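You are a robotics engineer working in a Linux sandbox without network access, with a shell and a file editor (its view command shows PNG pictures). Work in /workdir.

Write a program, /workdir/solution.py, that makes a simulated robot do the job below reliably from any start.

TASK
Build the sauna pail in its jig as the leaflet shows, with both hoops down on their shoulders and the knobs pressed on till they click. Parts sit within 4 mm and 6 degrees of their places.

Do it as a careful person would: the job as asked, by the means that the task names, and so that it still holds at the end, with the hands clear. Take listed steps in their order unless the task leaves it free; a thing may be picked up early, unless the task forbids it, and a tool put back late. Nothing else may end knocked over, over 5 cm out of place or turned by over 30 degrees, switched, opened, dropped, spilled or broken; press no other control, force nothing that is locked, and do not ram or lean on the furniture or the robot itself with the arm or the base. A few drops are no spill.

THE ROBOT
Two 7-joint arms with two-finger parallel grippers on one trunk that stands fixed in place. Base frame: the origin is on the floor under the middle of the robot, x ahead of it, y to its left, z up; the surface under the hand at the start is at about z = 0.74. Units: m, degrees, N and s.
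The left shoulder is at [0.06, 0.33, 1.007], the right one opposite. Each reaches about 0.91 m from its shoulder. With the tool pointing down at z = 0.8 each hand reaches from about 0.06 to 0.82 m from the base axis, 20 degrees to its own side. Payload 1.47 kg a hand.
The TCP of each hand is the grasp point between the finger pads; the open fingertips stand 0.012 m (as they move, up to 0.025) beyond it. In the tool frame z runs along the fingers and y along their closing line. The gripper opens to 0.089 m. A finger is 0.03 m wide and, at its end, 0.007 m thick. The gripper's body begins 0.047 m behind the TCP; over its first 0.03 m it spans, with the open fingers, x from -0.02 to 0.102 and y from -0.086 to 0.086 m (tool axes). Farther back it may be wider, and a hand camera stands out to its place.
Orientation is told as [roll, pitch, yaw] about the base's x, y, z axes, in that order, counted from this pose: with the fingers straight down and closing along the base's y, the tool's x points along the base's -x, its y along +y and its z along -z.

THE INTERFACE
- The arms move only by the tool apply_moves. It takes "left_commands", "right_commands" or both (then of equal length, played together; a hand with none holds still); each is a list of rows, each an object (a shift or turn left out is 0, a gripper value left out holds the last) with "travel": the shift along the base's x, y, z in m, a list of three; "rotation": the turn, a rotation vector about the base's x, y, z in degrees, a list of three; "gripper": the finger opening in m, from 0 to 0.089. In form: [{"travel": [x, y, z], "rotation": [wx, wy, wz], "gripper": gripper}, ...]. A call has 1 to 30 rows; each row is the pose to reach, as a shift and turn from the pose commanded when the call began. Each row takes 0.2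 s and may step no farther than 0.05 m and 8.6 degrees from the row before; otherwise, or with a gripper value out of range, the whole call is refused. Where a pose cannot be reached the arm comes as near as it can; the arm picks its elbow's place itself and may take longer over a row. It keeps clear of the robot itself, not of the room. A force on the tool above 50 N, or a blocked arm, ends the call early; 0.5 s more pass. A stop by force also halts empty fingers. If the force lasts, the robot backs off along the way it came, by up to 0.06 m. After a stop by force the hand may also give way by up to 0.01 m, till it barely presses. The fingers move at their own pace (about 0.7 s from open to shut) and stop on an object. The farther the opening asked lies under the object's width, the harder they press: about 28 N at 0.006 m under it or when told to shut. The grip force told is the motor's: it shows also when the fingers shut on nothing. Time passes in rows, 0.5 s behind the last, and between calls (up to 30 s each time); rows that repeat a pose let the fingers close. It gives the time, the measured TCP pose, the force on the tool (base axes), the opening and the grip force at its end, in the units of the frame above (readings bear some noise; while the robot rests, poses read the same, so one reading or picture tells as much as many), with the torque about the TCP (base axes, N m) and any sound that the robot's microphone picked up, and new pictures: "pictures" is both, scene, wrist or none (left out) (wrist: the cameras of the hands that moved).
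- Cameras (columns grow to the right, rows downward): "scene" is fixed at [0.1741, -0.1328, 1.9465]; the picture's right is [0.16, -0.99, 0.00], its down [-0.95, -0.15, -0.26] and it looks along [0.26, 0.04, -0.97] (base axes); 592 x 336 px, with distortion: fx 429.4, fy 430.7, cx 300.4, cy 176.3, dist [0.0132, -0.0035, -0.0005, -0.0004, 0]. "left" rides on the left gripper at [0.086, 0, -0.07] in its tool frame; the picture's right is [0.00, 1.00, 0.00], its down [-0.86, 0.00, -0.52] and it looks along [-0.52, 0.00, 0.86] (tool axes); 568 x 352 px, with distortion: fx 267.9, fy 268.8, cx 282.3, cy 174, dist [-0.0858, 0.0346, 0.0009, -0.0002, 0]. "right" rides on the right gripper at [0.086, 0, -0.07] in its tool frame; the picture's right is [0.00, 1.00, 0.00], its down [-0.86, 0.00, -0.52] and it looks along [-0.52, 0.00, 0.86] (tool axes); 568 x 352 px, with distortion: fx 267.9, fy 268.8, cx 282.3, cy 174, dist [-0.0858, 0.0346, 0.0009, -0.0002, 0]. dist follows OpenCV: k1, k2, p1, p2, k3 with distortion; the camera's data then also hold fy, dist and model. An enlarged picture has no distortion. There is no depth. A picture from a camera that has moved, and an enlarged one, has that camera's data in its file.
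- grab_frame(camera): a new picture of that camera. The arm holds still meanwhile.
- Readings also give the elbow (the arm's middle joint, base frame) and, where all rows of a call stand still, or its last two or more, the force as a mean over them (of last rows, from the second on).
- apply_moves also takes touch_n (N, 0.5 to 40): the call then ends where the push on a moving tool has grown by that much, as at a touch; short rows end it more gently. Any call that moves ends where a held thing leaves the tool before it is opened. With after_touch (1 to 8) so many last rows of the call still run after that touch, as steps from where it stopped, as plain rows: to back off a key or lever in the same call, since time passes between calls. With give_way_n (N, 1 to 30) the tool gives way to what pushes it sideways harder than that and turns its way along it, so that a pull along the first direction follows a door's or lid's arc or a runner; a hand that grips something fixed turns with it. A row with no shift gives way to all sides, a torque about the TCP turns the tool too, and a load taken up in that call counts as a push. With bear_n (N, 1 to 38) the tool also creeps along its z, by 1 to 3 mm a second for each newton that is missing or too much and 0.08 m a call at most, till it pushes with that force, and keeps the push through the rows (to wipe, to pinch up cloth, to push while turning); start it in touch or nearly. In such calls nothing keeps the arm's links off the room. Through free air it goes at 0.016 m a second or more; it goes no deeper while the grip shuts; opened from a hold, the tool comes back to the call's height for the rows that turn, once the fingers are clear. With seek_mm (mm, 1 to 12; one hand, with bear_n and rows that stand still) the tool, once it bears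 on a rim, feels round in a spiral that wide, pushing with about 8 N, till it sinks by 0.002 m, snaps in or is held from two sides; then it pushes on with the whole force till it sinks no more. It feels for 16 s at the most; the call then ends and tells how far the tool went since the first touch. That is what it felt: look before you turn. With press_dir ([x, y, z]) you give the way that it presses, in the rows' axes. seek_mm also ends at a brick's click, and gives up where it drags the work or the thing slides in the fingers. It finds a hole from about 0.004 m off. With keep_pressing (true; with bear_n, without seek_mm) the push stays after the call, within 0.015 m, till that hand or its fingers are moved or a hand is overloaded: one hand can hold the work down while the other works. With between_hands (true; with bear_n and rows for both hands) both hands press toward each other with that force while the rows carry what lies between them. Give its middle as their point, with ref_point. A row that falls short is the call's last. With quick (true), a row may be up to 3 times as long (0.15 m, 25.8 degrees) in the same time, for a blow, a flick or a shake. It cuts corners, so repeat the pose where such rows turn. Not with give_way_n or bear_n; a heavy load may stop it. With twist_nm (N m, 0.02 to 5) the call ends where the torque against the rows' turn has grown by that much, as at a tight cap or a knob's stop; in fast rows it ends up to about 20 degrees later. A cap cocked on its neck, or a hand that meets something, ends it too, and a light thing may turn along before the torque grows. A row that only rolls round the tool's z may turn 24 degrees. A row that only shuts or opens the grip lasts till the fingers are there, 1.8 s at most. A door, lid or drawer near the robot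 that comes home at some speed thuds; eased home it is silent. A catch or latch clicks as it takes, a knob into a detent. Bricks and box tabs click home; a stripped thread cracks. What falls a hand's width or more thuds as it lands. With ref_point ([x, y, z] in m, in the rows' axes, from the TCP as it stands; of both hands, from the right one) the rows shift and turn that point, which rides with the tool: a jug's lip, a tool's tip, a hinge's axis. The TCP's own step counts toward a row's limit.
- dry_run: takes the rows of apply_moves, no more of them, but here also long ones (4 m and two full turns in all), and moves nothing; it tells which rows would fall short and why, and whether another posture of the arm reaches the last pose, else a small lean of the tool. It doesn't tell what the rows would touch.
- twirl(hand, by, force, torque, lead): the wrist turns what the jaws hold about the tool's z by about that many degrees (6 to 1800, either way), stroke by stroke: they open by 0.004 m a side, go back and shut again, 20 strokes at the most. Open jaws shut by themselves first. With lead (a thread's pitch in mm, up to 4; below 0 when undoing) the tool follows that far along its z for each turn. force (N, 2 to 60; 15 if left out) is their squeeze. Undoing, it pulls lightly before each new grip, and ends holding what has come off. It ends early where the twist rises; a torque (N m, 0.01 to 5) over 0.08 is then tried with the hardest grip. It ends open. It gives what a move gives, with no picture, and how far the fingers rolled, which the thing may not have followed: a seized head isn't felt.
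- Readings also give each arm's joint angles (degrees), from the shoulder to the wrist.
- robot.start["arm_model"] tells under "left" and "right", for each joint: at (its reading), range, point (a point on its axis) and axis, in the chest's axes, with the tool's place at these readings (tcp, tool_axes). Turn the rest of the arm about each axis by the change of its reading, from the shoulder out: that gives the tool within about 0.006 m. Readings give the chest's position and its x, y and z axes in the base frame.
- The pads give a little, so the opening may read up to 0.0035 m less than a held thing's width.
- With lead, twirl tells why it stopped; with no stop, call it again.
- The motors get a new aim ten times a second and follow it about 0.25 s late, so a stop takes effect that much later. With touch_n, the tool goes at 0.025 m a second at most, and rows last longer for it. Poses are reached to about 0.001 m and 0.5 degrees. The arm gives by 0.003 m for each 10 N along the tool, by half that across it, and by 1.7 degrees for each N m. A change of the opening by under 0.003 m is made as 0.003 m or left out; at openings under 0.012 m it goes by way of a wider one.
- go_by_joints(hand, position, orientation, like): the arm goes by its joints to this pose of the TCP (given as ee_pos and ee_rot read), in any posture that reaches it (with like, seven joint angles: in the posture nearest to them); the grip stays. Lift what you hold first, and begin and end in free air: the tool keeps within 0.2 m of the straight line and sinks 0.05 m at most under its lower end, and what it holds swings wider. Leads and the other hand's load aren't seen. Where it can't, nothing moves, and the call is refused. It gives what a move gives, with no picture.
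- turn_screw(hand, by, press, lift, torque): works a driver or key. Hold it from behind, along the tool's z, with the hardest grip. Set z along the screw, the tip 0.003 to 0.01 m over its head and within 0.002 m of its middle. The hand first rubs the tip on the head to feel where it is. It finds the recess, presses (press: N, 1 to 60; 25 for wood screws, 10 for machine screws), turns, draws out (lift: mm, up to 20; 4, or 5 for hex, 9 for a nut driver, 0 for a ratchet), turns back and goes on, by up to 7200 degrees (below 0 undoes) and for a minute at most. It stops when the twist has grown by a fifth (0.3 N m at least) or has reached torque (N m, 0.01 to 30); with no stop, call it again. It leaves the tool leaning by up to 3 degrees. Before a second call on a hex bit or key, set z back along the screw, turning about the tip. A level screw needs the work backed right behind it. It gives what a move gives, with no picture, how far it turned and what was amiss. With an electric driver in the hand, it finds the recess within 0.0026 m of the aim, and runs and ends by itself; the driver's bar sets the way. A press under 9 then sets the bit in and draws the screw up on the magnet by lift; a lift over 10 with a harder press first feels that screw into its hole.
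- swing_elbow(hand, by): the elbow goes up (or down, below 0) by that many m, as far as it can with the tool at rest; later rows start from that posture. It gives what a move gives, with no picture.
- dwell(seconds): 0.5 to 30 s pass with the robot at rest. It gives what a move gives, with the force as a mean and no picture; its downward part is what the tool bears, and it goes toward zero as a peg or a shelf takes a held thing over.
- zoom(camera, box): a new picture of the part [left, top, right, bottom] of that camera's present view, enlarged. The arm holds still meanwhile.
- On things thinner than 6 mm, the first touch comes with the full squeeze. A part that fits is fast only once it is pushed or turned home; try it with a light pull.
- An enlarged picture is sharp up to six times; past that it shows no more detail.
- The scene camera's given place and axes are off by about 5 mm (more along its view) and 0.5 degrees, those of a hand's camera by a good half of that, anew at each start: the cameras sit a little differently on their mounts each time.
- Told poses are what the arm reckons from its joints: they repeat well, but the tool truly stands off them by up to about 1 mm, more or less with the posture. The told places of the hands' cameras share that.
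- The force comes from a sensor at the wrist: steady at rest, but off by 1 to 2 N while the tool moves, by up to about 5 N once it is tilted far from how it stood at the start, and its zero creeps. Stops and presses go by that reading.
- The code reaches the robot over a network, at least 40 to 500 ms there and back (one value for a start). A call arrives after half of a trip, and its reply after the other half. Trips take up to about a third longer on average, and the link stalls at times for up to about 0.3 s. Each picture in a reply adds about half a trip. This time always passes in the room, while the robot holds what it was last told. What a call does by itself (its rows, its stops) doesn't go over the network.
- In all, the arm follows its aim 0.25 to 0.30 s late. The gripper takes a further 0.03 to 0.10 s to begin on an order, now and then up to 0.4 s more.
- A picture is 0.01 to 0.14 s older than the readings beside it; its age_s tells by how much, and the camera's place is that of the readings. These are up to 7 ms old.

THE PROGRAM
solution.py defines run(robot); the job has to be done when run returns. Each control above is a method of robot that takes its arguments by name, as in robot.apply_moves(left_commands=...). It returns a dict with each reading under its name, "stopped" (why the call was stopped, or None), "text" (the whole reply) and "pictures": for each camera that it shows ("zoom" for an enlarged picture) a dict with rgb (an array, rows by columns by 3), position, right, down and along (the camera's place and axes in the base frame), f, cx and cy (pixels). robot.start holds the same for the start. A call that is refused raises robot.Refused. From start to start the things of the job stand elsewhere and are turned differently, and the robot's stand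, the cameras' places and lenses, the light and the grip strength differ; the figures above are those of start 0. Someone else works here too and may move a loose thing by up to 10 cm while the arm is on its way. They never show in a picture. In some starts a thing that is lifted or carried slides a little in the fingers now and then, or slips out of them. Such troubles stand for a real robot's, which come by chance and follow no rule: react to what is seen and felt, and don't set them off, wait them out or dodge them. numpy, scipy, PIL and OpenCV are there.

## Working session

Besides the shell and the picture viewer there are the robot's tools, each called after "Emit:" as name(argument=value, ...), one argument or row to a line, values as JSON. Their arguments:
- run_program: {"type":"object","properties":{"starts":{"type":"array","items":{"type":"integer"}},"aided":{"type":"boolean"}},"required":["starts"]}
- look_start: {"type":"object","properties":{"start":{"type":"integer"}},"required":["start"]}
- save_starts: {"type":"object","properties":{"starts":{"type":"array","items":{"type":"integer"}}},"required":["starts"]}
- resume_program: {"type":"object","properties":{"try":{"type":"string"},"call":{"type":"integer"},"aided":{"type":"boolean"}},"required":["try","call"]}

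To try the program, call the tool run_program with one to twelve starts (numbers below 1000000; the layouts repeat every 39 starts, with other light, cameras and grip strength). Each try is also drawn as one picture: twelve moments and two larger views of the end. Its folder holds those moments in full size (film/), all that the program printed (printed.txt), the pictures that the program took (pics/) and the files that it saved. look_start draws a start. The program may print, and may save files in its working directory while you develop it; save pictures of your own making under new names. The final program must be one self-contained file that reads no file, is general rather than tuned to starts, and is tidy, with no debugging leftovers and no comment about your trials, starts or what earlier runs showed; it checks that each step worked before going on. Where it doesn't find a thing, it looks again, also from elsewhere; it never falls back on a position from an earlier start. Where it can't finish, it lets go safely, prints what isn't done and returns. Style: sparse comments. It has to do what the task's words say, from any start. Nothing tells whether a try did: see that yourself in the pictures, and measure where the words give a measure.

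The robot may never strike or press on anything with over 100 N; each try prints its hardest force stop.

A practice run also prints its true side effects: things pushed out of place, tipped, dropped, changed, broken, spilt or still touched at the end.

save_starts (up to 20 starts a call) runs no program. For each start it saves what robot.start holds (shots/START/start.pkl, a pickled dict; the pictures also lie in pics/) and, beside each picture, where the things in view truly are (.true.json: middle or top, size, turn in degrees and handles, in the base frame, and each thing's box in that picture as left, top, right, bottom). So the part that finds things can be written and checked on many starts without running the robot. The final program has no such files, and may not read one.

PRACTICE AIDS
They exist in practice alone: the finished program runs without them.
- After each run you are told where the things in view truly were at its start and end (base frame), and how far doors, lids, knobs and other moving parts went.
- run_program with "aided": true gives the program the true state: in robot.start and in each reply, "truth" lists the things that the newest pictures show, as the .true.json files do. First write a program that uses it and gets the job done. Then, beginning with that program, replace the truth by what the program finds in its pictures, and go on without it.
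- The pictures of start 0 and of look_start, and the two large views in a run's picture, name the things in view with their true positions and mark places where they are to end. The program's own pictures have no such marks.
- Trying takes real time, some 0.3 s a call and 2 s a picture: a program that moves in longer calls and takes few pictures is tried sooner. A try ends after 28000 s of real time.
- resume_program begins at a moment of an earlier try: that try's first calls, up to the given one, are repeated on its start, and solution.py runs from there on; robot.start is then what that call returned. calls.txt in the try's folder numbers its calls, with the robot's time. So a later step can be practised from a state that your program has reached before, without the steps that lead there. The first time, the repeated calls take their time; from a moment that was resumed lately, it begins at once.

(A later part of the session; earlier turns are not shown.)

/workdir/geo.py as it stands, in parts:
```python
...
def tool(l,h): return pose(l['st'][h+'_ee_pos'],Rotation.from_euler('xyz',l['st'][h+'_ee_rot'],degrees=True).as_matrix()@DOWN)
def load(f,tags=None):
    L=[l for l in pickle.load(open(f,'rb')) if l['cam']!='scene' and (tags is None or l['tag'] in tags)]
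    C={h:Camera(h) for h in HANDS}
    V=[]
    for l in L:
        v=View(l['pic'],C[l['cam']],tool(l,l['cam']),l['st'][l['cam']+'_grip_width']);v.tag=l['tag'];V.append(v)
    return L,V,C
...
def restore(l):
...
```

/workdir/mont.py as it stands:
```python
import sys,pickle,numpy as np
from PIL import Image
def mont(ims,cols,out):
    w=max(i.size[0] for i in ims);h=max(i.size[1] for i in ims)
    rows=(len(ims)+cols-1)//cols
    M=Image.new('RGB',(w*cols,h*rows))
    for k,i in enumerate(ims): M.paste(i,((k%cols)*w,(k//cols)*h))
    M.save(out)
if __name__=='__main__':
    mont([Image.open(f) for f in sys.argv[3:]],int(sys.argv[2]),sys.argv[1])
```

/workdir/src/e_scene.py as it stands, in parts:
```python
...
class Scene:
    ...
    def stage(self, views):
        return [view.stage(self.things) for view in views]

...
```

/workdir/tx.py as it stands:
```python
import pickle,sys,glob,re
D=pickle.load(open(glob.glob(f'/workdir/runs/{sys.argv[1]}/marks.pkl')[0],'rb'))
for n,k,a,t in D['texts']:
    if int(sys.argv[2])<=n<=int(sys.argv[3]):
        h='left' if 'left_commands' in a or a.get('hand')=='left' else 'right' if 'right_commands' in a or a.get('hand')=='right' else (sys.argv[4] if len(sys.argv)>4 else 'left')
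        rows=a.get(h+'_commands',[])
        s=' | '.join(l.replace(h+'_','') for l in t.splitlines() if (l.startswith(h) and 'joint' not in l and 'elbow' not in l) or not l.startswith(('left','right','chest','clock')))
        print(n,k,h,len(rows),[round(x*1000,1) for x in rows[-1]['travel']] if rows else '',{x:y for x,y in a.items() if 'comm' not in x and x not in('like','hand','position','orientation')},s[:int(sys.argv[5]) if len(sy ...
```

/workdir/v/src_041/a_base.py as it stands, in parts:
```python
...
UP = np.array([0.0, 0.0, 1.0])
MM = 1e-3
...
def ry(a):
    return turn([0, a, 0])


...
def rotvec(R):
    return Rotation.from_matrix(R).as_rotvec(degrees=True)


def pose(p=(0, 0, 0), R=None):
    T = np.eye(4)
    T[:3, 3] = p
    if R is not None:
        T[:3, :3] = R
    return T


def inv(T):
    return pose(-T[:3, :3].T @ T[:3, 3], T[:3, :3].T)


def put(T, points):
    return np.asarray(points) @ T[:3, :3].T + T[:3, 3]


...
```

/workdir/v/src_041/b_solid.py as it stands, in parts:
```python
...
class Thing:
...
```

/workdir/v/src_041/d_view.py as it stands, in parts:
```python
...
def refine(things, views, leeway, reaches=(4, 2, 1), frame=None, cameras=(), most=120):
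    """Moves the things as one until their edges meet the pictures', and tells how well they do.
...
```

Emit:
resume_program(
  try="043_start342",
  call=147,
  aided=true,
)

```text
start 342: the program ran to its end; ended at 525 s after 117 calls; force stops 0; side effects: stave is still touched; picture: runs/045_start342/film.png
truly, at the start (base frame, m): tall brown stave middle [0.48, -0.246, 0.839], turned -39.0 degrees; short pale stave middle [0.559, 0.106, 0.802], turned -118.0 degrees; short pale stave middle [0.589, -0.23, 0.802], turned -56.0 degrees; short pale stave middle [0.247, -0.215, 0.802], turned -58.0 degrees; short pale stave middle [0.249, 0.046, 0.802], turned -77.0 degrees; short pale stave middle [0.265, -0.376, 0.802], turned 100.0 degrees; short pale stave middle [0.403, -0.214, 0.802], turned -133.0 degrees; tall brown stave middle [0.592, -0.039, 0.839], turned -149.0 degrees; short pale stave middle [0.323, -0.04, 0.802], turned 161.0 degrees; short pale stave middle [0.603, 0.188, 0.802], turned -153.0 degrees; short pale stave middle [0.295, -0.101, 0.749], turned 8.0 degrees; short pale stave middle [0.355, 0.246, 0.802], turned 119.0 degrees; short pale stave middle [0.323, 0.109, 0.802], turned -105.0 degrees; short pale stave middle [0.242, 0.278, 0.802], turned -21.0 degrees; wide copper hoop middle [0.536, 0.373, 0.748], turned 24.0 degrees; narrow copper hoop middle [0.401, -0.448, 0.748], turned 86.0 degrees
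truly, at the end (base frame, m): tall brown stave middle [0.429, 0.096, 0.85], turned 90.0 degrees; short pale stave middle [0.559, 0.106, 0.802], turned -118.0 degrees; short pale stave middle [0.589, -0.23, 0.802], turned -56.0 degrees; short pale stave middle [0.247, -0.215, 0.802], turned -58.0 degrees; short pale stave middle [0.249, 0.046, 0.802], turned -77.0 degrees; short pale stave middle [0.265, -0.376, 0.802], turned 100.0 degrees; short pale stave middle [0.403, -0.214, 0.802], turned -133.0 degrees; tall brown stave middle [0.43, -0.054, 0.996], turned -90.0 degrees; short pale stave middle [0.323, -0.04, 0.802], turned 161.0 degrees; short pale stave middle [0.603, 0.188, 0.802], turned -153.0 degrees; short pale stave middle [0.57, -0.359, 0.749], turned 45.0 degrees; short pale stave middle [0.355, 0.246, 0.802], turned 119.0 degrees; short pale stave middle [0.323, 0.109, 0.802], turned -105.0 degrees; short pale stave middle [0.242, 0.278, 0.802], turned -21.0 degrees; wide copper hoop middle [0.536, 0.373, 0.748], turned 24.0 degrees; narrow copper hoop middle [0.401, -0.448, 0.748], turned 86.0 degrees
[]
TRY 0.003 none above 11.6 [ 0.1 -0.4  0.5] [-0.07, -0.03, -0.01]
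clock 524.8 cpu 4 MB 191
```

```bash
cd /workdir && grep -E "FIRST|TRY|SQUARED" runs/045_start342/dev.txt; sed -n 113,120p runs/043_start349/dev.txt | cut -c1-250; python tx.py 043_start349 524 543 left 260; ls runs/043_start349/ | grep -E "badly"; sed -n 293,312p runs/043_start349/dev.txt | cut -c1-250
```

```text
FIRST above 12.1 [-0.2 -0.6  0.2]
TRY 0 rz2 above 11.3 [ 0.3 -0.9  0.5] [-0.12, -0.05, -0.02]
FIRST above 11.1 [-0.4 -0.1  0.6]
TRY 0.003 rz2 above 11.5 [ 0.1 -0.2  0.8] [-0.12, 0.0, -0.02]
FIRST above 11.1 [-0.2  0.4  0.6]
TRY 0.003 rz-2 above 11.4 [-0.3 -0.1  0.6] [-0.01, -0.04, -0.02]
FIRST above 11.4 [-0.1 -0.6  0.8]
TRY 0.003 ry1.5 above 11.2 [0.1 0.1 0.6] [-0.06, -0.01, -0.02]
FIRST above 11.0 [-0.1  0.   0.8]
TRY 0.003 ry-1.5 above 10.9 [ 0.3 -0.2  0.4] [-0.07, -0.01, -0.02]
FIRST above 10.8 [-0.2  0.4  0.4]
TRY 0.003 rx1.5 above 11.4 [ 0.2 -0.6  0.3] [-0.2, 0.01, -0.02]
FIRST above 10.7 [-0.2 -0.1  0.6]
TRY 0.003 rz1 above 11.6 [ 0.2 -0.2  1. ] [-0.17, -0.06, -0.01]
FIRST above 11.9 [-0.1 -0.2  0.8]
TRY 0.003 none above 11.6 [ 0.1 -0.4  0.5] [-0.07, -0.03, -0.01]
  placed 0.54 [ 0.1  0.2 -0.5] [0.2 0.6 0.2]
@514 examine examined [('t', 0.51, 2.92, [0.8, -1.5, 0.2]), ('t', 0.49, 2.97, [-0.6, 1.7, 0.3]), ('s', 0.4, 2.58, [0.9, -0.7, -0.6]), ('s', 0.46, 2.54, [-0.1, 0.7, -0.9]), ('s', 0.27, 2.41, [0.7, -0.7, -0.6]), ('s', 0.3, 2.31, [-0.1, 0.1, -0.6]), ('s
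@524  wide stops 0 left [0.524 0.136 0.748] tilt 0 tool 0 0 w 4 0.0 0.0 0.0 to [ 0.43  -0.18   0.871]
  pick 0.44 2.64 [0.0029 1.8908]
  grip 0.0041 [0.54 0.05 0.25] [0.0003 0.2227]
Looking again: the wide hoop does not sit in the fingers as it should.
@543 stock stock 14 built; missing [] [('wide', [0.485, -0.065, 0.782], 5, 0.34, 2.86)]
@593 examine examined [('t', 0.21, 2.43, [46.4, -5.0, -6.8]), ('t', 0.52, 2.95, [0.6, 0.3, 0.2]), ('s', 0.4, 1.96, [-0.3, 0.6, -0.7]), ('s', 0.4, 2.6, [1.1, -0.9, -1.0]), ('s', 0.54, 2.48, [29.1, 1.7, -3.3]), ('s', 0.27, 2.53, [1.3, -1.6, -1.2]), ('s
524 zoom left 0  {'camera': 'right', 'box': [114, 64, 444, 268]} 1.65 times; it has an f, cx and cy of its own
525 go_by_joints right 0  {} ee_pos: [0.2501, -0.5997, 1.1502] | ee_rot: [-0.1, 0.1, 39.9] | ft_force: [-0.1, -0.5, 0.4] | wrist_torque: [0.1, 0.0, -0.01] | grip_width: 0.0888 | finger_force: 0.1
526 go_by_joints left 0  {} ee_pos: [0.573, 0.066, 1.0253] | ee_rot: [-0.1, 0.0, -144.9] | ft_force: [0.3, 0.1, 0.4] | wrist_torque: [-0.01, 0.03, -0.03] | grip_width: 0.02 | finger_force: 0.1
527 dwell left 0  {'seconds': 0.5} ee_pos: [0.5726, 0.0665, 1.0249] | ee_rot: [0.0, -0.1, -144.7] | ft_force: [0.4, 0.0, 0.2] | mean force: [0.49, -0.16, 0.3] | wrist_torque: [0.01, 0.04, -0.01] | grip_width: 0.02 | finger_force: 0.0
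528 grab_frame left 0  {'camera': 'left'} taken
529 apply_moves left 7 [-0.1, 0.3, -203.6] {} ee_pos: [0.5723, 0.0672, 0.8215] | ee_rot: [0.0, -0.1, -144.7] | ft_force: [0.3, 0.2, 0.2] | wrist_torque: [-0.01, 0.02, -0.02] | grip_width: 0.0374 | finger_force: 0.1
530 dwell left 0  {'seconds': 0.5} ee_pos: [0.5724, 0.0671, 0.8219] | ee_rot: [0.0, -0.1, -144.7] | ft_force: [0.1, 0.2, 0.2] | mean force: [0.38, 0.03, 0.36] | wrist_torque: [-0.02, -0.01, -0.02] | grip_width: 0.0374 | finger_force: 0.0
531 grab_frame left 0  {'camera': 'left'} taken
532 apply_moves left 3 [-2.7, -0.9, -0.8] {} ee_pos: [0.57, 0.0664, 0.8209] | ee_rot: [0.0, -0.1, -146.9] | ft_force: [0.3, -0.1, 0.3] | mean force: [0.39, -0.07, 0.17] | wrist_torque: [0.03, 0.02, -0.02] | grip_width: 0.034 | finger_force: 0.0
533 apply_moves left 10 [-0.3, -0.2, -49.8] {'touch_n': 5} ee_pos: [0.5698, 0.066, 0.7712] | ee_rot: [-0.1, 0.4, -146.9] | ft_force: [0.2, -0.2, 0.2] | wrist_torque: [0.04, 0.01, -0.02] | grip_width: 0.034 | finger_force: 0.1
534 apply_moves left 1 [-0.1, 0.2, -0.1] {} ee_pos: [0.5695, 0.0659, 0.771] | ee_rot: [0.0, -0.1, -146.4] | ft_force: [0.5, 0.0, 0.2] | wrist_torque: [0.01, 0.06, -0.01] | grip_width: 0.034 | finger_force: 0.0
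535 apply_moves left 1 [0.0, 0.0, 0.0] {} ee_pos: [0.5695, 0.066, 0.771] | ee_rot: [0.0, -0.1, -146.5] | ft_force: [0.7, 0.1, 0.3] | mean force: [0.54, 0.05, 0.25] | wrist_torque: [0.03, 0.06, -0.06] | grip_width: 0.0041 | finger_force: 25.7
536 apply_moves left 6 [0.2, 0.2, 30.1] {} ee_pos: [0.5695, 0.0666, 0.801] | ee_rot: [0.2, -0.1, -146.4] | ft_force: [0.7, -0.2, -1.1] | wrist_torque: [-0.04, 0.02, -0.02] | grip_width: 0.0041 | finger_force: 25.9
537 apply_moves left 10 [3.0, 0.2, 230.5] {} ee_pos: [0.5724, 0.0671, 1.032] | ee_rot: [-0.2, -0.1, -145.4] | ft_force: [0.2, -0.4, -0.9] | mean force: [0.33, 0.07, -0.62] | wrist_torque: [-0.01, -0.06, -0.02] | grip_width: 0.0041 | finger_force: 26.4
538 go_by_joints left 0  {} ee_pos: [0.3878, -0.107, 1.0311] | ee_rot: [-0.1, -0.3, 29.6] | ft_force: [0.3, -0.2, -1.0] | wrist_torque: [0.15, 0.09, -0.02] | grip_width: 0.0041 | finger_force: 25.7
539 apply_moves left 2 [0.3, -0.2, -33.6] {} ee_pos: [0.3884, -0.107, 0.9981] | ee_rot: [-0.1, 0.3, 29.7] | ft_force: [0.7, -0.3, -0.7] | wrist_torque: [0.11, 0.12, -0.01] | grip_width: 0.0048 | finger_force: 26.6
540 dwell left 0  {'seconds': 0.5} ee_pos: [0.3881, -0.1069, 0.9978] | ee_rot: [-0.1, 0.2, 29.7] | ft_force: [0.5, -0.2, -1.0] | mean force: [0.49, -0.18, -0.92] | wrist_torque: [0.1, 0.1, -0.02] | grip_width: 0.0048 | finger_force: 25.9
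541 grab_frame left 0  {'camera': 'left'} taken
542 apply_moves left 4 [0.0, 0.0, 33.9] {} ee_pos: [0.3884, -0.1072, 1.0319] | ee_rot: [-0.1, 0.2, 29.7] | ft_force: [0.5, 0.2, -1.4] | mean force: [0.46, 0.24, -1.01] | wrist_torque: [0.07, 0.1, -0.02] | grip_width: 0.0048 | finger_force: 26.8
543 go_by_joints left 0  {} ee_pos: [0.4376, -0.0753, 1.034] | ee_rot: [0.2, 0.3, 71.0] | ft_force: [1.5, 1.1, 0.4] | wrist_torque: [-0.07, 0.14, 0.01] | grip_width: 0.0 | finger_force: 22.9 | heard: thud | stopped (left hand): the held thing left the tool; the commanded pose is now the 
n061_badly.jpg
@2015  narrow stops 0 right [ 0.574 -0.543  0.748] tilt 0 tool 0 0 w 4 0.0 0.0 0.0 to [ 0.43  -0.18   0.871]
Looking again: a narrow hoop is gone.
@2023 stock stock 15 built; missing [] []
@2073 examine examined [('t', 0.37, 2.84, [-0.1, -1.3, -0.6]), ('t', 0.48, 2.85, [0.1, -0.7, -0.7]), ('s', 0.39, 2.4, [0.4, -1.6, -0.9]), ('s', 0.32, 2.19, [-0.2, -0.7, -0.7]), ('s', 0.24, 2.19, [0.0, -1.1, -0.5]), ('s', 0.24, 2.16, [0.1, -0.0, -0.8]
@2083  narrow stops 0 right [ 0.545 -0.603  0.748] tilt 0 tool 0 0 w 4 0.0 0.0 0.0 to [ 0.43  -0.18   0.871]
  pick 0.4 2.49 [0.0009 0.4267]
  grip 0.0041 [ 0.45 -0.61  0.54] [0.0003 0.1902]
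  held 0.69 0 [-0.5 -0.2 -0.1] [-1.4  0.  -0.3]
  target 0.33 [-0.2 -0.4  0. ]
  lower False [-0.2 -0.2 -0. ]
  held 0.67 0 [ 0.  -0.1  0.2] [-0.  -0.1 -0. ]
@2107 drop @2110 examine examined [('t', 0.42, 2.74, [-0.0, -1.5, 0.2]), ('t', 0.51, 2.75, [-0.6, -0.1, 0.3]), ('s', 0.46, 2.42, [0.4, -2.0, -0.9]), ('s', 0.39, 2.33, [0.2, -0.7, -0.9]), ('s', 0.32, 2.13, [0.0, -0.9, -0.3]), ('s', 0.25, 2.03, [0.3, -
@2120  bar stops 0 right [0.324 0.218 0.747] tilt 0 tool 0 0 w 22 0.2 0.0 0.0 to [ 0.43  -0.18   0.925]
  pick 0.89 2.99 [0.0021 0.095 ]
  grip 0.0218 [ 0.55 -0.56  0.65] [0.0003 0.1743]
Looking again: stopped (right hand): the held thing left the tool; the commanded pose is now the measured one.
@2135 stock surplus tall [0.044 0.4   0.848] 90 0.215987082325347 0.49900838227389965
stock 16 built; missing [] []
@2185  bar stops 0 left [0.416 0.095 0.747] tilt 0 tool 0 0 w 22 0.0 0.0 0.0 to [ 0.43  -0.18   0.925]
  pick 0.86 3.02 [0.0003 0.0248]
```

```bash
cd /workdir && grep -E "TRY" runs/044_start342/dev.txt | cut -c1-220; cat runs/045_start342/dev.txt | head -30 | cut -c1-200; python tx.py 045_start342 160 182 right 420
```

```text
TRY 0 0 0 0 above 11.8 [-0.3 -0.1  0.9] [-0.08, -0.06, -0.01] [ 0.4297 -0.0522  0.8613] [([0.43, -0.053, 0.862], 0, -90.0)]
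TRY 1 2 0 0 above 10.8 [-0.4 -0.8  0.5] [-0.14, -0.05, -0.01] [ 0.432  -0.0538  0.8603] [([0.433, -0.055, 0.862], 0, -90.0)]
TRY 1 -2 0 0 above 9.8 [-0.2  0.   0.7] [-0.09, -0.03, -0.02] [ 0.4278 -0.0546  0.8593] [([0.429, -0.055, 0.862], 0, -90.0)]
TRY 1 4 0 0 above -2.0 [-0.5  0.9  2.5] [0.01, 0.03, -0.02] [ 0.4339 -0.0541  0.8475] [([0.436, -0.055, 0.85], 1, -90.0)]
TRY 1 -4 0 0 above -1.9 [-0.8  0.3  3.1] [-0.07, 0.03, -0.02] [ 0.4252 -0.053   0.8476] [([0.427, -0.054, 0.85], 1, -89.0)]
TRY 1 0 1.5 0 above -2.3 [-0.6 -0.6  2. ] [-0.18, -0.07, -0.02] [ 0.4296 -0.0522  0.8472] [([0.432, -0.054, 0.85], 0, -87.0)]
TRY 1 0 -1.5 0 above -2.6 [-0.5 -0.1  1.8] [-0.14, 0.01, -0.01] [ 0.43   -0.0532  0.8469] [([0.432, -0.054, 0.85], 0, -90.0)]
TRY 1 0 3 0 above -1.7 [-0.8 -0.5  2.6] [-0.24, 0.22, -0.03] [ 0.43   -0.053   0.8478] [([0.432, -0.054, 0.85], 1, -86.0)]
TRY 1 0 -3 0 above -1.8 [-0.4 -0.8  2.5] [-0.24, 0.0, 0.01] [ 0.4289 -0.0532  0.8477] [([0.431, -0.055, 0.85], 0, -92.0)]
TRY 1 0 0 1.5 above -1.7 [-0.2  0.3  0.1] [-0.08, -0.06, -0.01] [ 0.4297 -0.0564  0.8477] [([0.432, -0.058, 0.85], 1, -89.0)]
TRY 1 0 0 -1.5 above -1.9 [-0.4  0.1  2.6] [-0.02, 0.02, -0.01] [ 0.4292 -0.0506  0.8477] [([0.431, -0.052, 0.85], 2, -89.0)]
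TRY 0 0 0 0 above 9.8 [-0.2  0.2  0.4] [-0.17, -0.06, -0.01] [ 0.4296 -0.0526  0.8594] [([0.432, -0.054, 0.862], 1, -89.0)]
@147  tall stops 0 left [ 0.592 -0.038  0.839] tilt 0 tool 0 0 w 9 0.0 0.0 0.0 to [ 0.43  -0.047  0.75 ]
  pick 0.54 2.95 [0.0005 0.432 ]
  grip 0.0096 [-0.16  0.22 -0.23] [0.0008 0.3329]
  held 0.6 0 [-0.5 -0.4  1.3] [ 0.4 -0.4 -0.2]
  target 0.56 [-2.2 -0.2  0. ]
  lower True [ 1.3 -1.4 16.1]
FIRST above 12.1 [-0.2 -0.6  0.2]
  lower True [ 2.3 -0.2 15.3]
TRY 0 rz2 above 11.3 [ 0.3 -0.9  0.5] [-0.12, -0.05, -0.02]
  held 0.65 0 [-0.7  0.   0.5] [0.  0.2 0.1]
  target 0.37 [-1.4 -0.1  0. ]
  lower True [ 1.4  0.2 15.1]
FIRST above 11.1 [-0.4 -0.1  0.6]
  lower True [ 0.5  0.6 15.5]
TRY 0.003 rz2 above 11.5 [ 0.1 -0.2  0.8] [-0.12, 0.0, -0.02]
  held 0.61 0 [-0.3  0.   0.4] [-0.   0.  -0.1]
  target 0.35 [-1.2  0.   0. ]
  lower True [ 0.4 -0.1 15.1]
FIRST above 11.1 [-0.2  0.4  0.6]
  lower True [ 0.8  1.2 15.4]
TRY 0.003 rz-2 above 11.4 [-0.3 -0.1  0.6] [-0.01, -0.04, -0.02]
  held 0.6 0 [ 0.  -0.1 -0.2] [ 0.  -0.1  0.1]
  target 0.36 [-1.4  0.2  0. ]
  lower True [ 0.7  0.3 15.4]
FIRST above 11.4 [-0.1 -0.6  0.8]
  lower True [ 0.3  0.1 15.3]
TRY 0.003 ry1.5 above 11.2 [0.1 0.1 0.6] [-0.06, -0.01, -0.02]
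  held 0.63 0 [0.1 0.  0. ] [ 0.  -0.1  0. ]
  target 0.36 [-1.3  0.2  0. ]
  lower True [ 0.9  0.2 15. ]
160 apply_moves left 1 [0.0, 0.0, 0.0] {} ee_pos: [0.5971, -0.035, 0.9159] | ee_rot: [0.0, 0.3, 120.5] | ft_force: [-0.2, 0.2, -0.3] | mean force: [-0.16, 0.22, -0.23] | wrist_torque: [-0.04, -0.01, -0.01] | grip_width: 0.0096 | finger_force: 28.0
161 apply_moves left 5 [-0.3, -0.4, 29.4] {} ee_pos: [0.5965, -0.0361, 0.9453] | ee_rot: [-0.1, -0.3, 120.5] | ft_force: [0.0, 0.1, -0.8] | wrist_torque: [-0.02, -0.01, -0.02] | grip_width: 0.0096 | finger_force: 27.9
162 apply_moves left 9 [-26.1, 19.4, 230.9] {} ee_pos: [0.5711, -0.0149, 1.1748] | ee_rot: [-4.2, 9.7, 120.7] | ft_force: [-0.3, 0.0, -0.8] | wrist_torque: [-0.01, -0.04, -0.01] | grip_width: 0.0096 | finger_force: 27.8
163 go_by_joints left 0  {} ee_pos: [0.4302, -0.0471, 1.1733] | ee_rot: [0.1, 0.0, 180.0] | ft_force: [-0.3, -0.1, -0.5] | wrist_torque: [0.01, -0.05, -0.01] | grip_width: 0.0096 | finger_force: 27.6
164 apply_moves left 2 [-0.5, -45.9, -13.0] {} ee_pos: [0.429, -0.0935, 1.1618] | ee_rot: [0.0, 0.0, 180.0] | ft_force: [0.0, 0.3, 0.3] | wrist_torque: [-0.05, 0.0, -0.01] | grip_width: 0.0096 | finger_force: 27.7
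165 apply_moves left 7 [0.7, 0.5, -91.5] {} ee_pos: [0.4298, -0.0936, 1.0705] | ee_rot: [0.0, -0.1, 180.0] | ft_force: [0.2, 0.3, -0.5] | wrist_torque: [-0.04, 0.02, -0.02] | grip_width: 0.0096 | finger_force: 27.8
166 dwell right 0  {'seconds': 0.5} ee_pos: [0.2499, -0.6, 1.15] | ee_rot: [0.0, -0.1, 40.1] | ft_force: [-0.1, 0.2, 0.4] | mean force: [-0.08, 0.21, 0.34] | wrist_torque: [-0.05, -0.01, 0.01] | grip_width: 0.0173 | finger_force: 0.1
167 grab_frame right 0  {'camera': 'left'} taken
168 apply_moves left 6 [-0.2, 47.5, 1.0] {} ee_pos: [0.4293, -0.0458, 1.0706] | ee_rot: [0.5, 0.2, -179.6] | ft_force: [-0.2, 0.2, -0.6] | mean force: [-0.18, 0.31, -0.77] | wrist_torque: [-0.04, -0.03, -0.02] | grip_width: 0.0096 | finger_force: 28.3
169 apply_moves left 1 [0.4, -0.3, 1.0] {} ee_pos: [0.4299, -0.0465, 1.0718] | ee_rot: [0.3, 0.6, 179.9] | ft_force: [-0.2, 0.0, -0.5] | wrist_torque: [-0.01, -0.03, -0.02] | grip_width: 0.0096 | finger_force: 27.7
170 apply_moves left 13 [-0.2, 0.4, -118.2] {} ee_pos: [0.4297, -0.0459, 0.9541] | ee_rot: [0.3, 0.7, 179.9] | ft_force: [0.0, 0.2, -0.6] | wrist_torque: [-0.04, -0.01, -0.01] | grip_width: 0.0096 | finger_force: 27.5
171 apply_moves left 1 [0.0, -0.2, -0.5] {} ee_pos: [0.4298, -0.0457, 0.9537] | ee_rot: [0.5, 0.2, 179.9] | ft_force: [-0.2, 0.3, -0.5] | wrist_torque: [-0.05, -0.04, -0.01] | grip_width: 0.0096 | finger_force: 28.0
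172 apply_moves left 21 [-0.1, -0.4, -31.1] {'touch_n': 4} ee_pos: [0.4293, -0.0462, 0.9387] | ee_rot: [0.8, 0.1, 179.9] | ft_force: [-0.2, -0.6, 0.2] | wrist_torque: [-0.12, 0.05, -0.01] | grip_width: 0.0096 | finger_force: 27.9 | stopped in row 14 (left hand): the force on the tool changed by as much as was asked; the commanded pose now lies on the row's line, as far along as the tool got
173 apply_moves left 11 [0.5, 0.1, -16.1] {'touch_n': 6} ee_pos: [0.4294, -0.0469, 0.9379] | ee_rot: [0.9, 0.5, -179.6] | ft_force: [0.3, -0.9, 0.5] | wrist_torque: [-0.12, -0.05, -0.02] | grip_width: 0.0096 | finger_force: 27.9 | stopped in row 5 (left hand): the force on the tool changed by as much as was asked; the commanded pose now lies on the row's line, as far along as the tool got
174 apply_moves left 5 [0.3, 0.8, 18.7] {} ee_pos: [0.43, -0.0453, 0.9566] | ee_rot: [-0.4, 0.3, -179.7] | ft_force: [0.2, 0.4, -1.1] | wrist_torque: [-0.06, 0.01, -0.01] | grip_width: 0.0096 | finger_force: 27.6
175 apply_moves left 8 [-0.3, -0.8, 115.0] {} ee_pos: [0.4302, -0.0464, 1.0713] | ee_rot: [0.7, 0.2, 179.8] | ft_force: [-0.1, 0.2, -0.7] | wrist_torque: [-0.02, -0.03, -0.02] | grip_width: 0.0096 | finger_force: 27.9
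176 apply_moves left 4 [-0.1, -46.9, 0.3] {} ee_pos: [0.43, -0.0934, 1.0714] | ee_rot: [0.5, 0.7, 179.9] | ft_force: [-0.3, 0.1, -0.7] | wrist_torque: [-0.01, -0.05, -0.02] | grip_width: 0.0096 | finger_force: 27.5
177 dwell right 0  {'seconds': 0.5} ee_pos: [0.2499, -0.6, 1.15] | ee_rot: [0.0, -0.1, 40.1] | ft_force: [-0.3, 0.3, 0.3] | mean force: [-0.32, 0.23, 0.29] | wrist_torque: [-0.07, -0.05, 0.01] | grip_width: 0.0173 | finger_force: 0.0
178 zoom right 0  {'camera': 'left', 'box': [23, 47, 491, 337]} 1.15 times; it has an f, cx and cy of its own
179 apply_moves left 6 [0.6, 46.1, 0.8] {} ee_pos: [0.4308, -0.0474, 1.0725] | ee_rot: [0.4, 0.2, 179.8] | ft_force: [-0.2, 0.2, -0.5] | mean force: [-0.22, 0.23, -0.61] | wrist_torque: [-0.04, -0.04, -0.02] | grip_width: 0.0096 | finger_force: 27.4
180 apply_moves left 1 [-0.1, 0.5, -0.3] {} ee_pos: [0.4302, -0.0464, 1.0724] | ee_rot: [0.4, 0.2, 179.8] | ft_force: [-0.4, 0.2, -0.5] | wrist_torque: [-0.02, -0.06, -0.02] | grip_width: 0.0096 | finger_force: 28.4
181 apply_moves left 13 [0.5, -0.5, -118.2] {} ee_pos: [0.4304, -0.047, 0.9537] | ee_rot: [0.4, 0.2, -179.7] | ft_force: [-0.2, 0.3, -0.5] | wrist_torque: [-0.05, -0.04, -0.01] | grip_width: 0.0096 | finger_force: 27.6
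182 apply_moves left 1 [0.3, 0.1, 0.5] {} ee_pos: [0.4315, -0.0465, 0.955] | ee_rot: [0.4, 0.2, 179.8] | ft_force: [-0.3, 0.2, -0.6] | wrist_torque: [-0.03, -0.06, -0.02] | grip_width: 0.0096 | finger_force: 28.2
```

View /workdir/runs/043_start349/n061_badly.jpg

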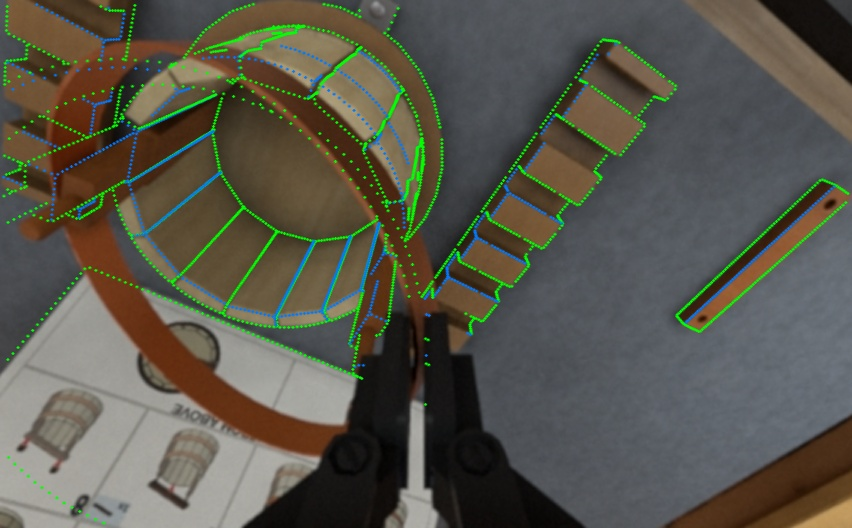

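```bash
cd /workdir && cat geo.py; cat src/d_view.py
```

```text
import glob,pickle,json,time,sys,os
for f in sorted(glob.glob('/workdir/src/*.py')): exec(compile(open(f).read(),f,'exec'))
from PIL import Image
from mont import mont
def draw(view,things,k=2,box=None):
    im=cv2.resize(view.rgb,None,fx=k,fy=k,interpolation=cv2.INTER_CUBIC)
    if view.label is None: view.stage(things)
    for t in things:
        i,o=visible_edges(t,view,1500)
        if len(i)==0: continue
        uv=(view.project(put(t.T,t.solid.edge[i]))+0.5)*k-0.5
        for p,q in zip(uv,o): cv2.circle(im,(int(p[0]*16),int(p[1]*16)),int(5*k+3),(0,255,0) if q else (0,120,255),-1,cv2.LINE_AA,4)
    return Image.fromarray(im)
def tool(l,h): return pose(l['st'][h+'_ee_pos'],Rotation.from_euler('xyz',l['st'][h+'_ee_rot'],degrees=True).as_matrix()@DOWN)
def load(f,tags=None):
    L=[l for l in pickle.load(open(f,'rb')) if l['cam']!='scene' and (tags is None or l['tag'] in tags)]
    C={h:Camera(h) for h in HANDS}
    V=[]
    for l in L:
        v=View(l['pic'],C[l['cam']],tool(l,l['cam']),l['st'][l['cam']+'_grip_width']);v.tag=l['tag'];V.append(v)
    return L,V,C
def truth(s):
    T={}
    for c in ('scene','left','right'):
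        for t in json.load(open(f'/workdir/shots/{s%39}/pics/000_{c}.true.json'))['things']: T[(t['name'],tuple(t['centre']))]=t
    return list(T.values())
KIND={'short pale stave':'short','tall brown stave':'tall','wide copper hoop':'wide','narrow copper hoop':'narrow','pail handle bar':'bar','handle knob':'knob'}
def tthing(t):
    k=KIND[t['name']];S=SOLIDS[k]
    return Thing(k,pose([*t['centre'][:2],0.74],rz(t['yaw']))@pose([-S.middle[0],0,0]))
def restore(l):
    st=l['state'];S=Scene();C={h:Camera(h) for h in HANDS}
    def f(ts):
        out=[]
        for k,T,q,c in ts: t=Thing(k,T);t.quality,t.cover=q,c;out.append(t)
        return out
    S.fixtures,S.built,S.loose,S.outline=f(st['fixtures']),f(st['built']),f(st['loose']),st['outline']
    for h,c in C.items(): c.__dict__.update(st['cams'][h]);c.mounts=list(c.mounts);c.swatches=list(c.swatches)
    v=View(l['pic'],C[l['cam']],tool(l,l['cam']),l['st'][l['cam']+'_grip_width'])
    return S,v,(f(st['held'])[0] if st['held'] else None)
def log(r):
    L=[l for f in sorted(glob.glob(f'/workdir/runs/{r}/log*.pkl')) for l in pickle.load(open(f,'rb'))]
    for l in L:
        if 'pic' in l and l['pic']['rgb'].ndim<3: l['pic']['rgb']=cv2.imdecode(l['pic']['rgb'],1)
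    return L


# ---------------------------------------------------------------- pictures

class Camera:
    """What is learnt about a camera: how it truly sits against its told place, and where that is on the tool."""

    def __init__(self, name):
        self.name, self.offset, self.mounts, self.swatches = name, np.eye(4), [], []
        self.f = self.c = self.dist = self.size = None

    @property
    def mount(self):
        mean = np.mean(self.mounts[:40], 0)
        return pose(mean[:3, 3], Rotation.from_matrix(mean[:3, :3]).as_matrix())

    @property
    def felt(self):
        """The tint of the table's felt, the bluest thing on it."""
        swatches = np.concatenate(self.swatches)
        blue = swatches[:, 1] - swatches[:, 0]
        return np.median(swatches[blue > np.percentile(blue, 62)], 0)

    def raw_pixels(self, tool, points):
        p = put(inv(tool @ self.mount @ self.offset), points)
        xy = np.clip(p[:, :2] / np.maximum(p[:, 2:], 0.02), -1.3, 1.3)
        r2 = (xy * xy).sum(1, keepdims=True)
        return xy * (1 + self.dist[0] * r2 + self.dist[1] * r2 * r2) * self.f + self.c


class View:
    """A picture without distortion, with its camera's pose."""

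    def __init__(self, picture, camera, tool, opening):
        self.camera = camera
        self.f = np.array([picture['f'], picture.get('fy', picture['f'])])
        self.c = np.array([picture['cx'], picture['cy']])
        self.rgb = np.ascontiguousarray(picture['rgb'])
        self.size = np.array(self.rgb.shape[1::-1])
        if 'dist' in picture:
            camera.f, camera.c, camera.dist, camera.size = self.f, self.c, np.array(picture['dist'], float), self.size
            K = np.array([[self.f[0], 0, self.c[0]], [0, self.f[1], self.c[1]], [0, 0, 1]])
            self.rgb = cv2.undistort(self.rgb, K, camera.dist)
        axes = np.array([picture['right'], picture['down'], picture['along']], float).T
        self.told = pose(picture['position'], Rotation.from_matrix(axes).as_matrix())
        camera.mounts.append(inv(tool) @ self.told)
        self.tone = np.sqrt(cv2.GaussianBlur(self.rgb.astype(np.float32), (0, 0), 0.7) + 12)
        self.blind = np.zeros(self.rgb.shape[:2], np.uint8)
        for piece in gripper(opening).pieces[:6]:
            uv = self.project(put(self.tool, piece.reshape(-1, 3)), self.told)
            cv2.fillConvexPoly(self.blind, cv2.convexHull(np.clip(uv, -9999, 9999).astype(np.int32)), 1)
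        self.blind = cv2.dilate(self.blind, np.ones((3, 3)), iterations=int(self.f[0] / 130)) > 0
        if 'dist' in picture and len(camera.swatches) < 10:
            v, u, _, seen = self.pixels(grid((0.3, 0.75), (-0.55, 0.55), TABLE, 0.01).reshape(-1, 3))
            camera.swatches.append(tints(self.rgb[v[seen], u[seen]]))
        self.patches, self.staged = {}, []
        self.label = self.depth = self.gains = None

    def odds(self):
        return colour_odds(cv2.GaussianBlur(self.rgb.astype(np.float32), (0, 0), 0.6), self.camera.felt)

    def felt(self):
        return (self.odds[FELT] > 128) & (self.rgb.max(-1) < 245)

    @property
    def T(self):
        return self.told @ self.camera.offset

    @property
    def tool(self):
        return self.told @ inv(self.camera.mount)

    def local(self, points):
        return put(inv(self.T), points)

    def project(self, points, T=None):
        p = put(inv(self.T if T is None else T), points)
        return p[..., :2] / np.maximum(p[..., 2:], 1e-3) * self.f + self.c

    def inside(self, uv, border=2):
        return ((uv >= border) & (uv <= self.size - 1 - border)).all(-1)

    def pixels(self, points):
        """Row, column and depth of the points, and which of them are in sight."""
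        p = self.local(points)
        uv = p[:, :2] / np.maximum(p[:, 2:], 1e-3) * self.f + self.c
        u, v = np.clip(np.rint(uv), 0, self.size - 1).astype(int).T
        return v, u, p[:, 2], self.inside(uv) & ~self.blind[v, u]

    def rays(self, low, high):
        """The rays, at depth one, through a window of pixels."""
        x, y = (((np.arange(low[i], high[i]) - self.c[i]) / self.f[i]).astype(np.float32) for i in (0, 1))
        return x[None, :], y[:, None]

    def patch(self, thing):
        """The window that a thing covers, and its depth there."""
        key = thing.kind, thing.T.tobytes(), self.camera.offset.tobytes()
        if key not in self.patches:
            T = inv(self.T) @ thing.T
            windows = []
            for piece, planes in zip(thing.solid.pieces, thing.solid.planes):
                p = put(T, piece.reshape(-1, 3))
                uv = p[:, :2] / np.maximum(p[:, 2:], 0.01) * self.f + self.c
                low, high = np.maximum(uv.min(0), 0).astype(int), np.minimum(uv.max(0) + 2, self.size).astype(int)
                if (high > low).all():
                    windows.append((low, high, (planes @ inv(T)).astype(np.float32)))
            first = np.min([w[0] for w in windows] or [(0, 0)], 0)
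            last = np.max([w[1] for w in windows] or [(0, 0)], 0)
            depth = np.full((last - first)[::-1], np.inf, np.float32)
            for low, high, planes in windows:
                x, y = self.rays(low, high)
                a, b, c, d = planes.T[:, :, None, None]
                rate = a * x + b * y + c
                cut = -d / np.where(rate == 0, np.float32(1e-12), rate)
                enter, leave = np.where(rate < 0, cut, 0).max(0), np.where(rate >= 0, cut, np.inf).min(0)
                part = depth[window(low - first, high - first)]
                np.minimum(part, np.where(enter < leave, enter, np.inf), out=part)
            if len(self.patches) > 80:
                self.patches.clear()
            self.patches[key] = window(first, last), depth
        return self.patches[key]

    def stage(self, things):
        """Works out which of these things each pixel should show, and at what depth."""
        self.staged = list(things)
        self.label = np.full(self.blind.shape, -1, np.int8)
        self.depth = np.full(self.blind.shape, np.inf, np.float32)
        for index, thing in enumerate(self.staged):
            where, depth = self.patch(thing)
            self.label[where][depth < self.depth[where]] = index
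            np.minimum(self.depth[where], depth, out=self.depth[where])
        return self

    def area(self, thing):
        """The pixels that lie well within a staged thing."""
        return (cv2.erode(np.uint8(self.label == self.staged.index(thing)), None) > 0) & ~self.blind

    def gain(self, thing):
        """The evidence for a thing that isn't staged, summed over the area that it would show; and that area."""
        where, depth = self.patch(thing)
        seen = (depth < self.depth[where]) & ~self.blind[where]
        alike = np.array([other.solid.colour == thing.solid.colour for other in self.staged] + [False])
        gains, behind = self.gains[thing.solid.colour][where][seen], alike[self.label[where][seen]]
        area = (depth[seen] / self.f[0]) ** 2
        return np.where(behind, np.minimum(gains, 0), gains) @ area, area[~behind].sum()

    def shows(self, thing, points, slack=3 * MM):
        """Which of a thing's points no other staged thing hides."""
        v, u, depth, seen = self.pixels(points)
        own = self.staged.index(thing) if thing in self.staged else -2
        return seen & ((self.label[v, u] == own) | (self.depth[v, u] > depth - slack))


def grid(xs, ys, z, step):
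    x, y = np.meshgrid(np.arange(*xs, step), np.arange(*ys, step), indexing='ij')
    return np.stack([x, y, np.full_like(x, z)], -1)


def window(low, high):
    return slice(low[1], high[1]), slice(low[0], high[0])


def sample(image, uv):
    uv = uv.astype(np.float32)
    return cv2.remap(image, uv[..., 0], uv[..., 1], cv2.INTER_LINEAR, borderMode=cv2.BORDER_REPLICATE)


def thinned(index, most):
    return index[np.linspace(0, len(index) - 1, min(len(index), most)).astype(int)]


def visible_edges(thing, view, most=120):
    """Indices of the edge points in sight, and which of them lie on the outline."""
    solid = thing.solid
    eye = put(inv(thing.T), view.T[:3, 3])
    sight = unit(eye - solid.edge)
    a, b = (solid.n1 * sight).sum(1), (solid.n2 * sight).sum(1)
    outline = a * b <= 0
    index = np.flatnonzero(outline | (solid.sharp & (a > 0.15) & (b > 0.15)))
    index = thinned(index[view.shows(thing, put(thing.T, solid.edge[index]))], 2 * most)
    lifted = solid.edge[index] + 0.4 * MM * unit(solid.n1[index] + solid.n2[index])
    index = thinned(index[~solid.hides(eye, lifted)], most)
    return index, outline[index]


def match_edges(thing, view, index, outline, reach):
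    """For each edge point the likeliest edge in the picture within reach (m): its pixel, normal and merit."""
    solid, R = thing.solid, thing.T[:3, :3]
    points = put(thing.T, solid.edge[index])
    uv = view.project(points)
    along = unit(view.project(points + MM * solid.tangent[index] @ R.T) - uv)
    normal = along[:, ::-1] * [1, -1]
    out = view.project(points + MM * (solid.n1[index] + solid.n2[index]) @ R.T) - uv
    normal *= np.where((normal * out).sum(1) < 0, -1, 1)[:, None]
    span = float(np.clip(reach * view.f[0] / np.median(view.local(points)[:, 2]), 1.6, 30))
    steps = np.arange(-np.ceil(span) - 3, np.ceil(span) + 3.1, 0.5)
    line = uv[:, None] + steps[:, None] * normal[:, None]
    tone = sum(sample(view.tone, line + s * along[:, None]) for s in (-1.2, 0, 1.2)) / 3
    slope = np.linalg.norm(tone[:, 2:] - tone[:, :-2], axis=2)
    before, here, after = slope[:, :-2], slope[:, 1:-1], slope[:, 2:]
    steps, line = steps[2:-2], line[:, 2:-2]
    merit = here ** 2 / (here ** 2 + 0.45 ** 2) * ((here >= before) & (here > after)) * view.inside(line)
    within, beyond = (sample(view.odds[solid.sheen], line + s * normal[:, None]) / 255 for s in (-1.8, 2.5))
    merit *= (0.15 + 0.85 * within) * np.where(outline[:, None], 1 - 0.45 * beyond, 0.3 + 0.4 * beyond)
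    best = (merit * np.exp(-0.5 * (steps / (0.7 * span)) ** 2) * (np.abs(steps) <= span + 0.5)).argmax(1)
    pick = np.arange(len(index)), best
    bend = np.minimum(before[pick] - 2 * here[pick] + after[pick], -1e-6)
    offset = steps[best] + np.clip(0.25 * (before[pick] - after[pick]) / bend, -0.25, 0.25)
    return uv + offset[:, None] * normal, normal, merit[pick] * (best > 0)


def nudge(x):
    return pose(x[:3], turn(np.degrees(x[3:])))


def refine(things, views, leeway, reaches=(4, 2, 1), frame=None, cameras=(), most=120):
    """Moves the things as one until their edges meet the pictures', and tells how well they do.

    The leeway is how far they may well be off along (mm) and about (degrees) the frame's axes.
    The cameras named have their offsets fitted too.
    """
    frame = pose(things[0].middle) if frame is None else frame
    starts, offsets = [inv(frame) @ thing.T for thing in things], [camera.offset for camera in cameras]
    leeway = np.r_[leeway, np.tile([4, 4, 4, 0.5, 0.5, 0.5], len(cameras))]
    stiffness = (np.maximum(leeway, 1e-3) * np.tile([MM] * 3 + [np.pi / 180] * 3, 1 + len(cameras))) ** -2.0
    x, quality = np.zeros(len(leeway)), 0.0
    for reach in reaches:
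        matches = []
        for view, thing in itertools.product(views, things):
            index, outline = visible_edges(thing, view, most)
            if len(index) >= 6:
                matches.append((view, thing, index, *match_edges(thing, view, index, outline, reach * MM)))
        for _ in range(3 * bool(matches)):
            H, g, fits = np.diag(stiffness), -stiffness * x, []
            for view, thing, index, uv, normal, merit in matches:
                points = put(thing.T, thing.solid.edge[index])
                p = view.local(points)
                scale = view.f[0] / p[:, 2]
                miss = ((p[:, :2] / p[:, 2:] * view.f + view.c - uv) * normal).sum(1) / scale
                slope = np.c_[normal, -(normal * p[:, :2]).sum(1) / p[:, 2]]
                lever = (points - frame[:3, 3]) @ frame[:3, :3] - x[:3]
                push = slope @ view.T[:3, :3].T @ frame[:3, :3]
                J = np.zeros((len(p), len(x)))
                J[:, :6] = np.c_[push, np.cross(lever, push)]
                if view.camera in cameras:
                    k = 6 + 6 * cameras.index(view.camera)
                    J[:, k:k + 6] = -np.c_[slope, np.cross(p, slope)]
                noise = np.hypot(0.4 / scale, 0.25 * MM)
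                weight = merit / (1 + (miss / np.maximum(noise, 0.35 * reach * MM)) ** 2) / noise ** 2 * 0.3
                H, g = H + (J.T * weight) @ J, g - J.T @ (weight * miss)
                fits.append(merit * np.exp(-0.5 * (miss / (1.5 * noise)) ** 2))
            x, quality = x + np.linalg.solve(H, g), np.concatenate(fits).mean()
            for thing, start in zip(things, starts):
                thing.T = frame @ nudge(x[:6]) @ start
            for k, (camera, offset) in enumerate(zip(cameras, offsets)):
                camera.offset = offset @ nudge(x[6 + 6 * k:12 + 6 * k])
    return quality
```

```bash
cd /workdir && cat > t21.py <<'EOF'
from geo import *
np.set_printoptions(suppress=True,precision=2)
L=[l for l in pickle.load(open('runs/043_start349/log0.pkl','rb')) if l.get('n')==541]
l=L[0];l['pic']['rgb']=cv2.imdecode(l['pic']['rgb'],1)
print([ (t['name'],t['centre'],t['tilt'],t['yaw']) for t in l['truth'] if 'hoop' in t['name'] or 'tall' in t['name']])
S,view,held=restore(l)
pads = view.tool @ pose(0.016 * UP)
print('nominal',put(view.tool@held.T,held.solid.middle))
for swing in range(-60,61,6):
    part = Thing(held.kind, pads @ pose(R=ry(swing)) @ inv(pads) @ view.tool @ held.T)
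    view.stage(S.things + [part])
    q = refine([part], [view], (2, 0.5, 2, 1, 3, 1), (3, 2, 1, 0.6), pads, most=200)
    d = inv(pads) @ part.T @ inv(view.tool @ held.T) @ pads
    print(swing,round(q,2),d[:3,3]/MM,rotvec(d[:3,:3]))
EOF
OMP_NUM_THREADS=1 python t21.py; grep -h "^  held" runs/04[0-3]*/dev.txt runs/03[5-9]*/dev.txt | python -c "
import sys,re,numpy as np
A=np.array([[float(x) for x in re.findall(r'-?\d+\.?\d*',l)] for l in sys.stdin])
print(A.shape); np.set_printoptions(suppress=True,precision=1,linewidth=150)
B=A[(abs(A[:,5:]).max(1)>4)|(abs(A[:,2:5]).max(1)>4)]
print(B)"
```

```text
[('tall brown stave', [0.43, -0.248, 0.85], 4, -90.0), ('tall brown stave', [0.432, -0.104, 0.849], 0, 89.0), ('wide copper hoop', [0.426, -0.171, 0.937], 23, -107.0), ('narrow copper hoop', [0.575, -0.542, 0.748], 0, 78.0)]
nominal [ 0.43 -0.18  0.98]
-60 0.05 [0.31 0.08 0.41] [ -0.36 -58.47   0.07]
-54 0.06 [-0.07 -0.05  0.14] [ -0.28 -53.64  -0.15]
-48 0.07 [-0.32 -0.21 -0.46] [  0.1  -47.49  -0.22]
-42 0.08 [-0.48 -0.25 -0.61] [ -0.05 -40.5   -0.24]
-36 0.08 [-0.15 -0.28 -0.7 ] [  0.08 -35.33  -0.2 ]
-30 0.07 [ 0.27 -0.25 -0.58] [  0.16 -29.25   0.06]
-24 0.09 [ 0.36 -0.15 -0.29] [  0.15 -24.9    0.1 ]
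-18 0.08 [ 0.76 -0.07  0.19] [ -0.02 -19.53   0.34]
-12 0.09 [ 0.47 -0.01  1.15] [ -0.44 -14.85   0.22]
-6 0.05 [0.39 0.11 0.55] [-0.02 -6.59  0.2 ]
0 0.04 [0.34 0.08 0.75] [-0.02 -1.24  0.11]
6 0.03 [ 0.12 -0.02  0.19] [-0.26  6.37  0.06]
12 0.03 [ 0.05 -0.05 -0.06] [ 0.06 12.15  0.02]
18 0.03 [-0.1  -0.03  0.28] [-0.26 17.99  0.01]
24 0.04 [ 0.37 -0.02  0.2 ] [ 0.23 24.36  0.03]
30 0.04 [-0.1  -0.03 -0.29] [-0.05 29.98  0.04]
36 0.05 [-0.03  0.01  0.28] [-0.11 36.22 -0.04]
42 0.04 [-0.18 -0.01 -0.06] [ 0.07 41.7  -0.07]
48 0.04 [-0.41  0.   -0.42] [-0.03 48.5   0.03]
54 0.06 [-0.17  0.   -0.18] [-0.41 53.38  0.22]
60 0.04 [-0.29  0.   -0.28] [-0.13 60.28  0.13]
(789, 8)
[[  0.3   0.    3.1  -0.   -1.8  -0.1  -4.9   0.1]
 [  0.6   0.   -1.6   0.5   2.   -0.4  -4.3  -0.4]
 [  0.4   0.    5.1   0.3   7.1   0.1  -4.7   1. ]
 [  0.6   3.   -1.8   0.2   5.8   0.6  -0.    0.5]
 [  0.5   0.    4.8  -0.2   2.7  -0.5  -3.6   0.2]
 [  0.8   0.   -0.7   0.7   0.8   0.4   7.6  -0. ]
 [  0.2   0.    0.3  -0.4  -0.9  -0.3 -22.2  -0.1]
 [  0.3   0.    0.8  -0.   -0.9   0.   -5.2   0. ]
 [  0.2   0.   -1.9   0.1  -1.8  -0.2  18.9   0. ]
 [  0.4   0.   -0.8  -0.1  -0.7  -0.   22.    0. ]]
```

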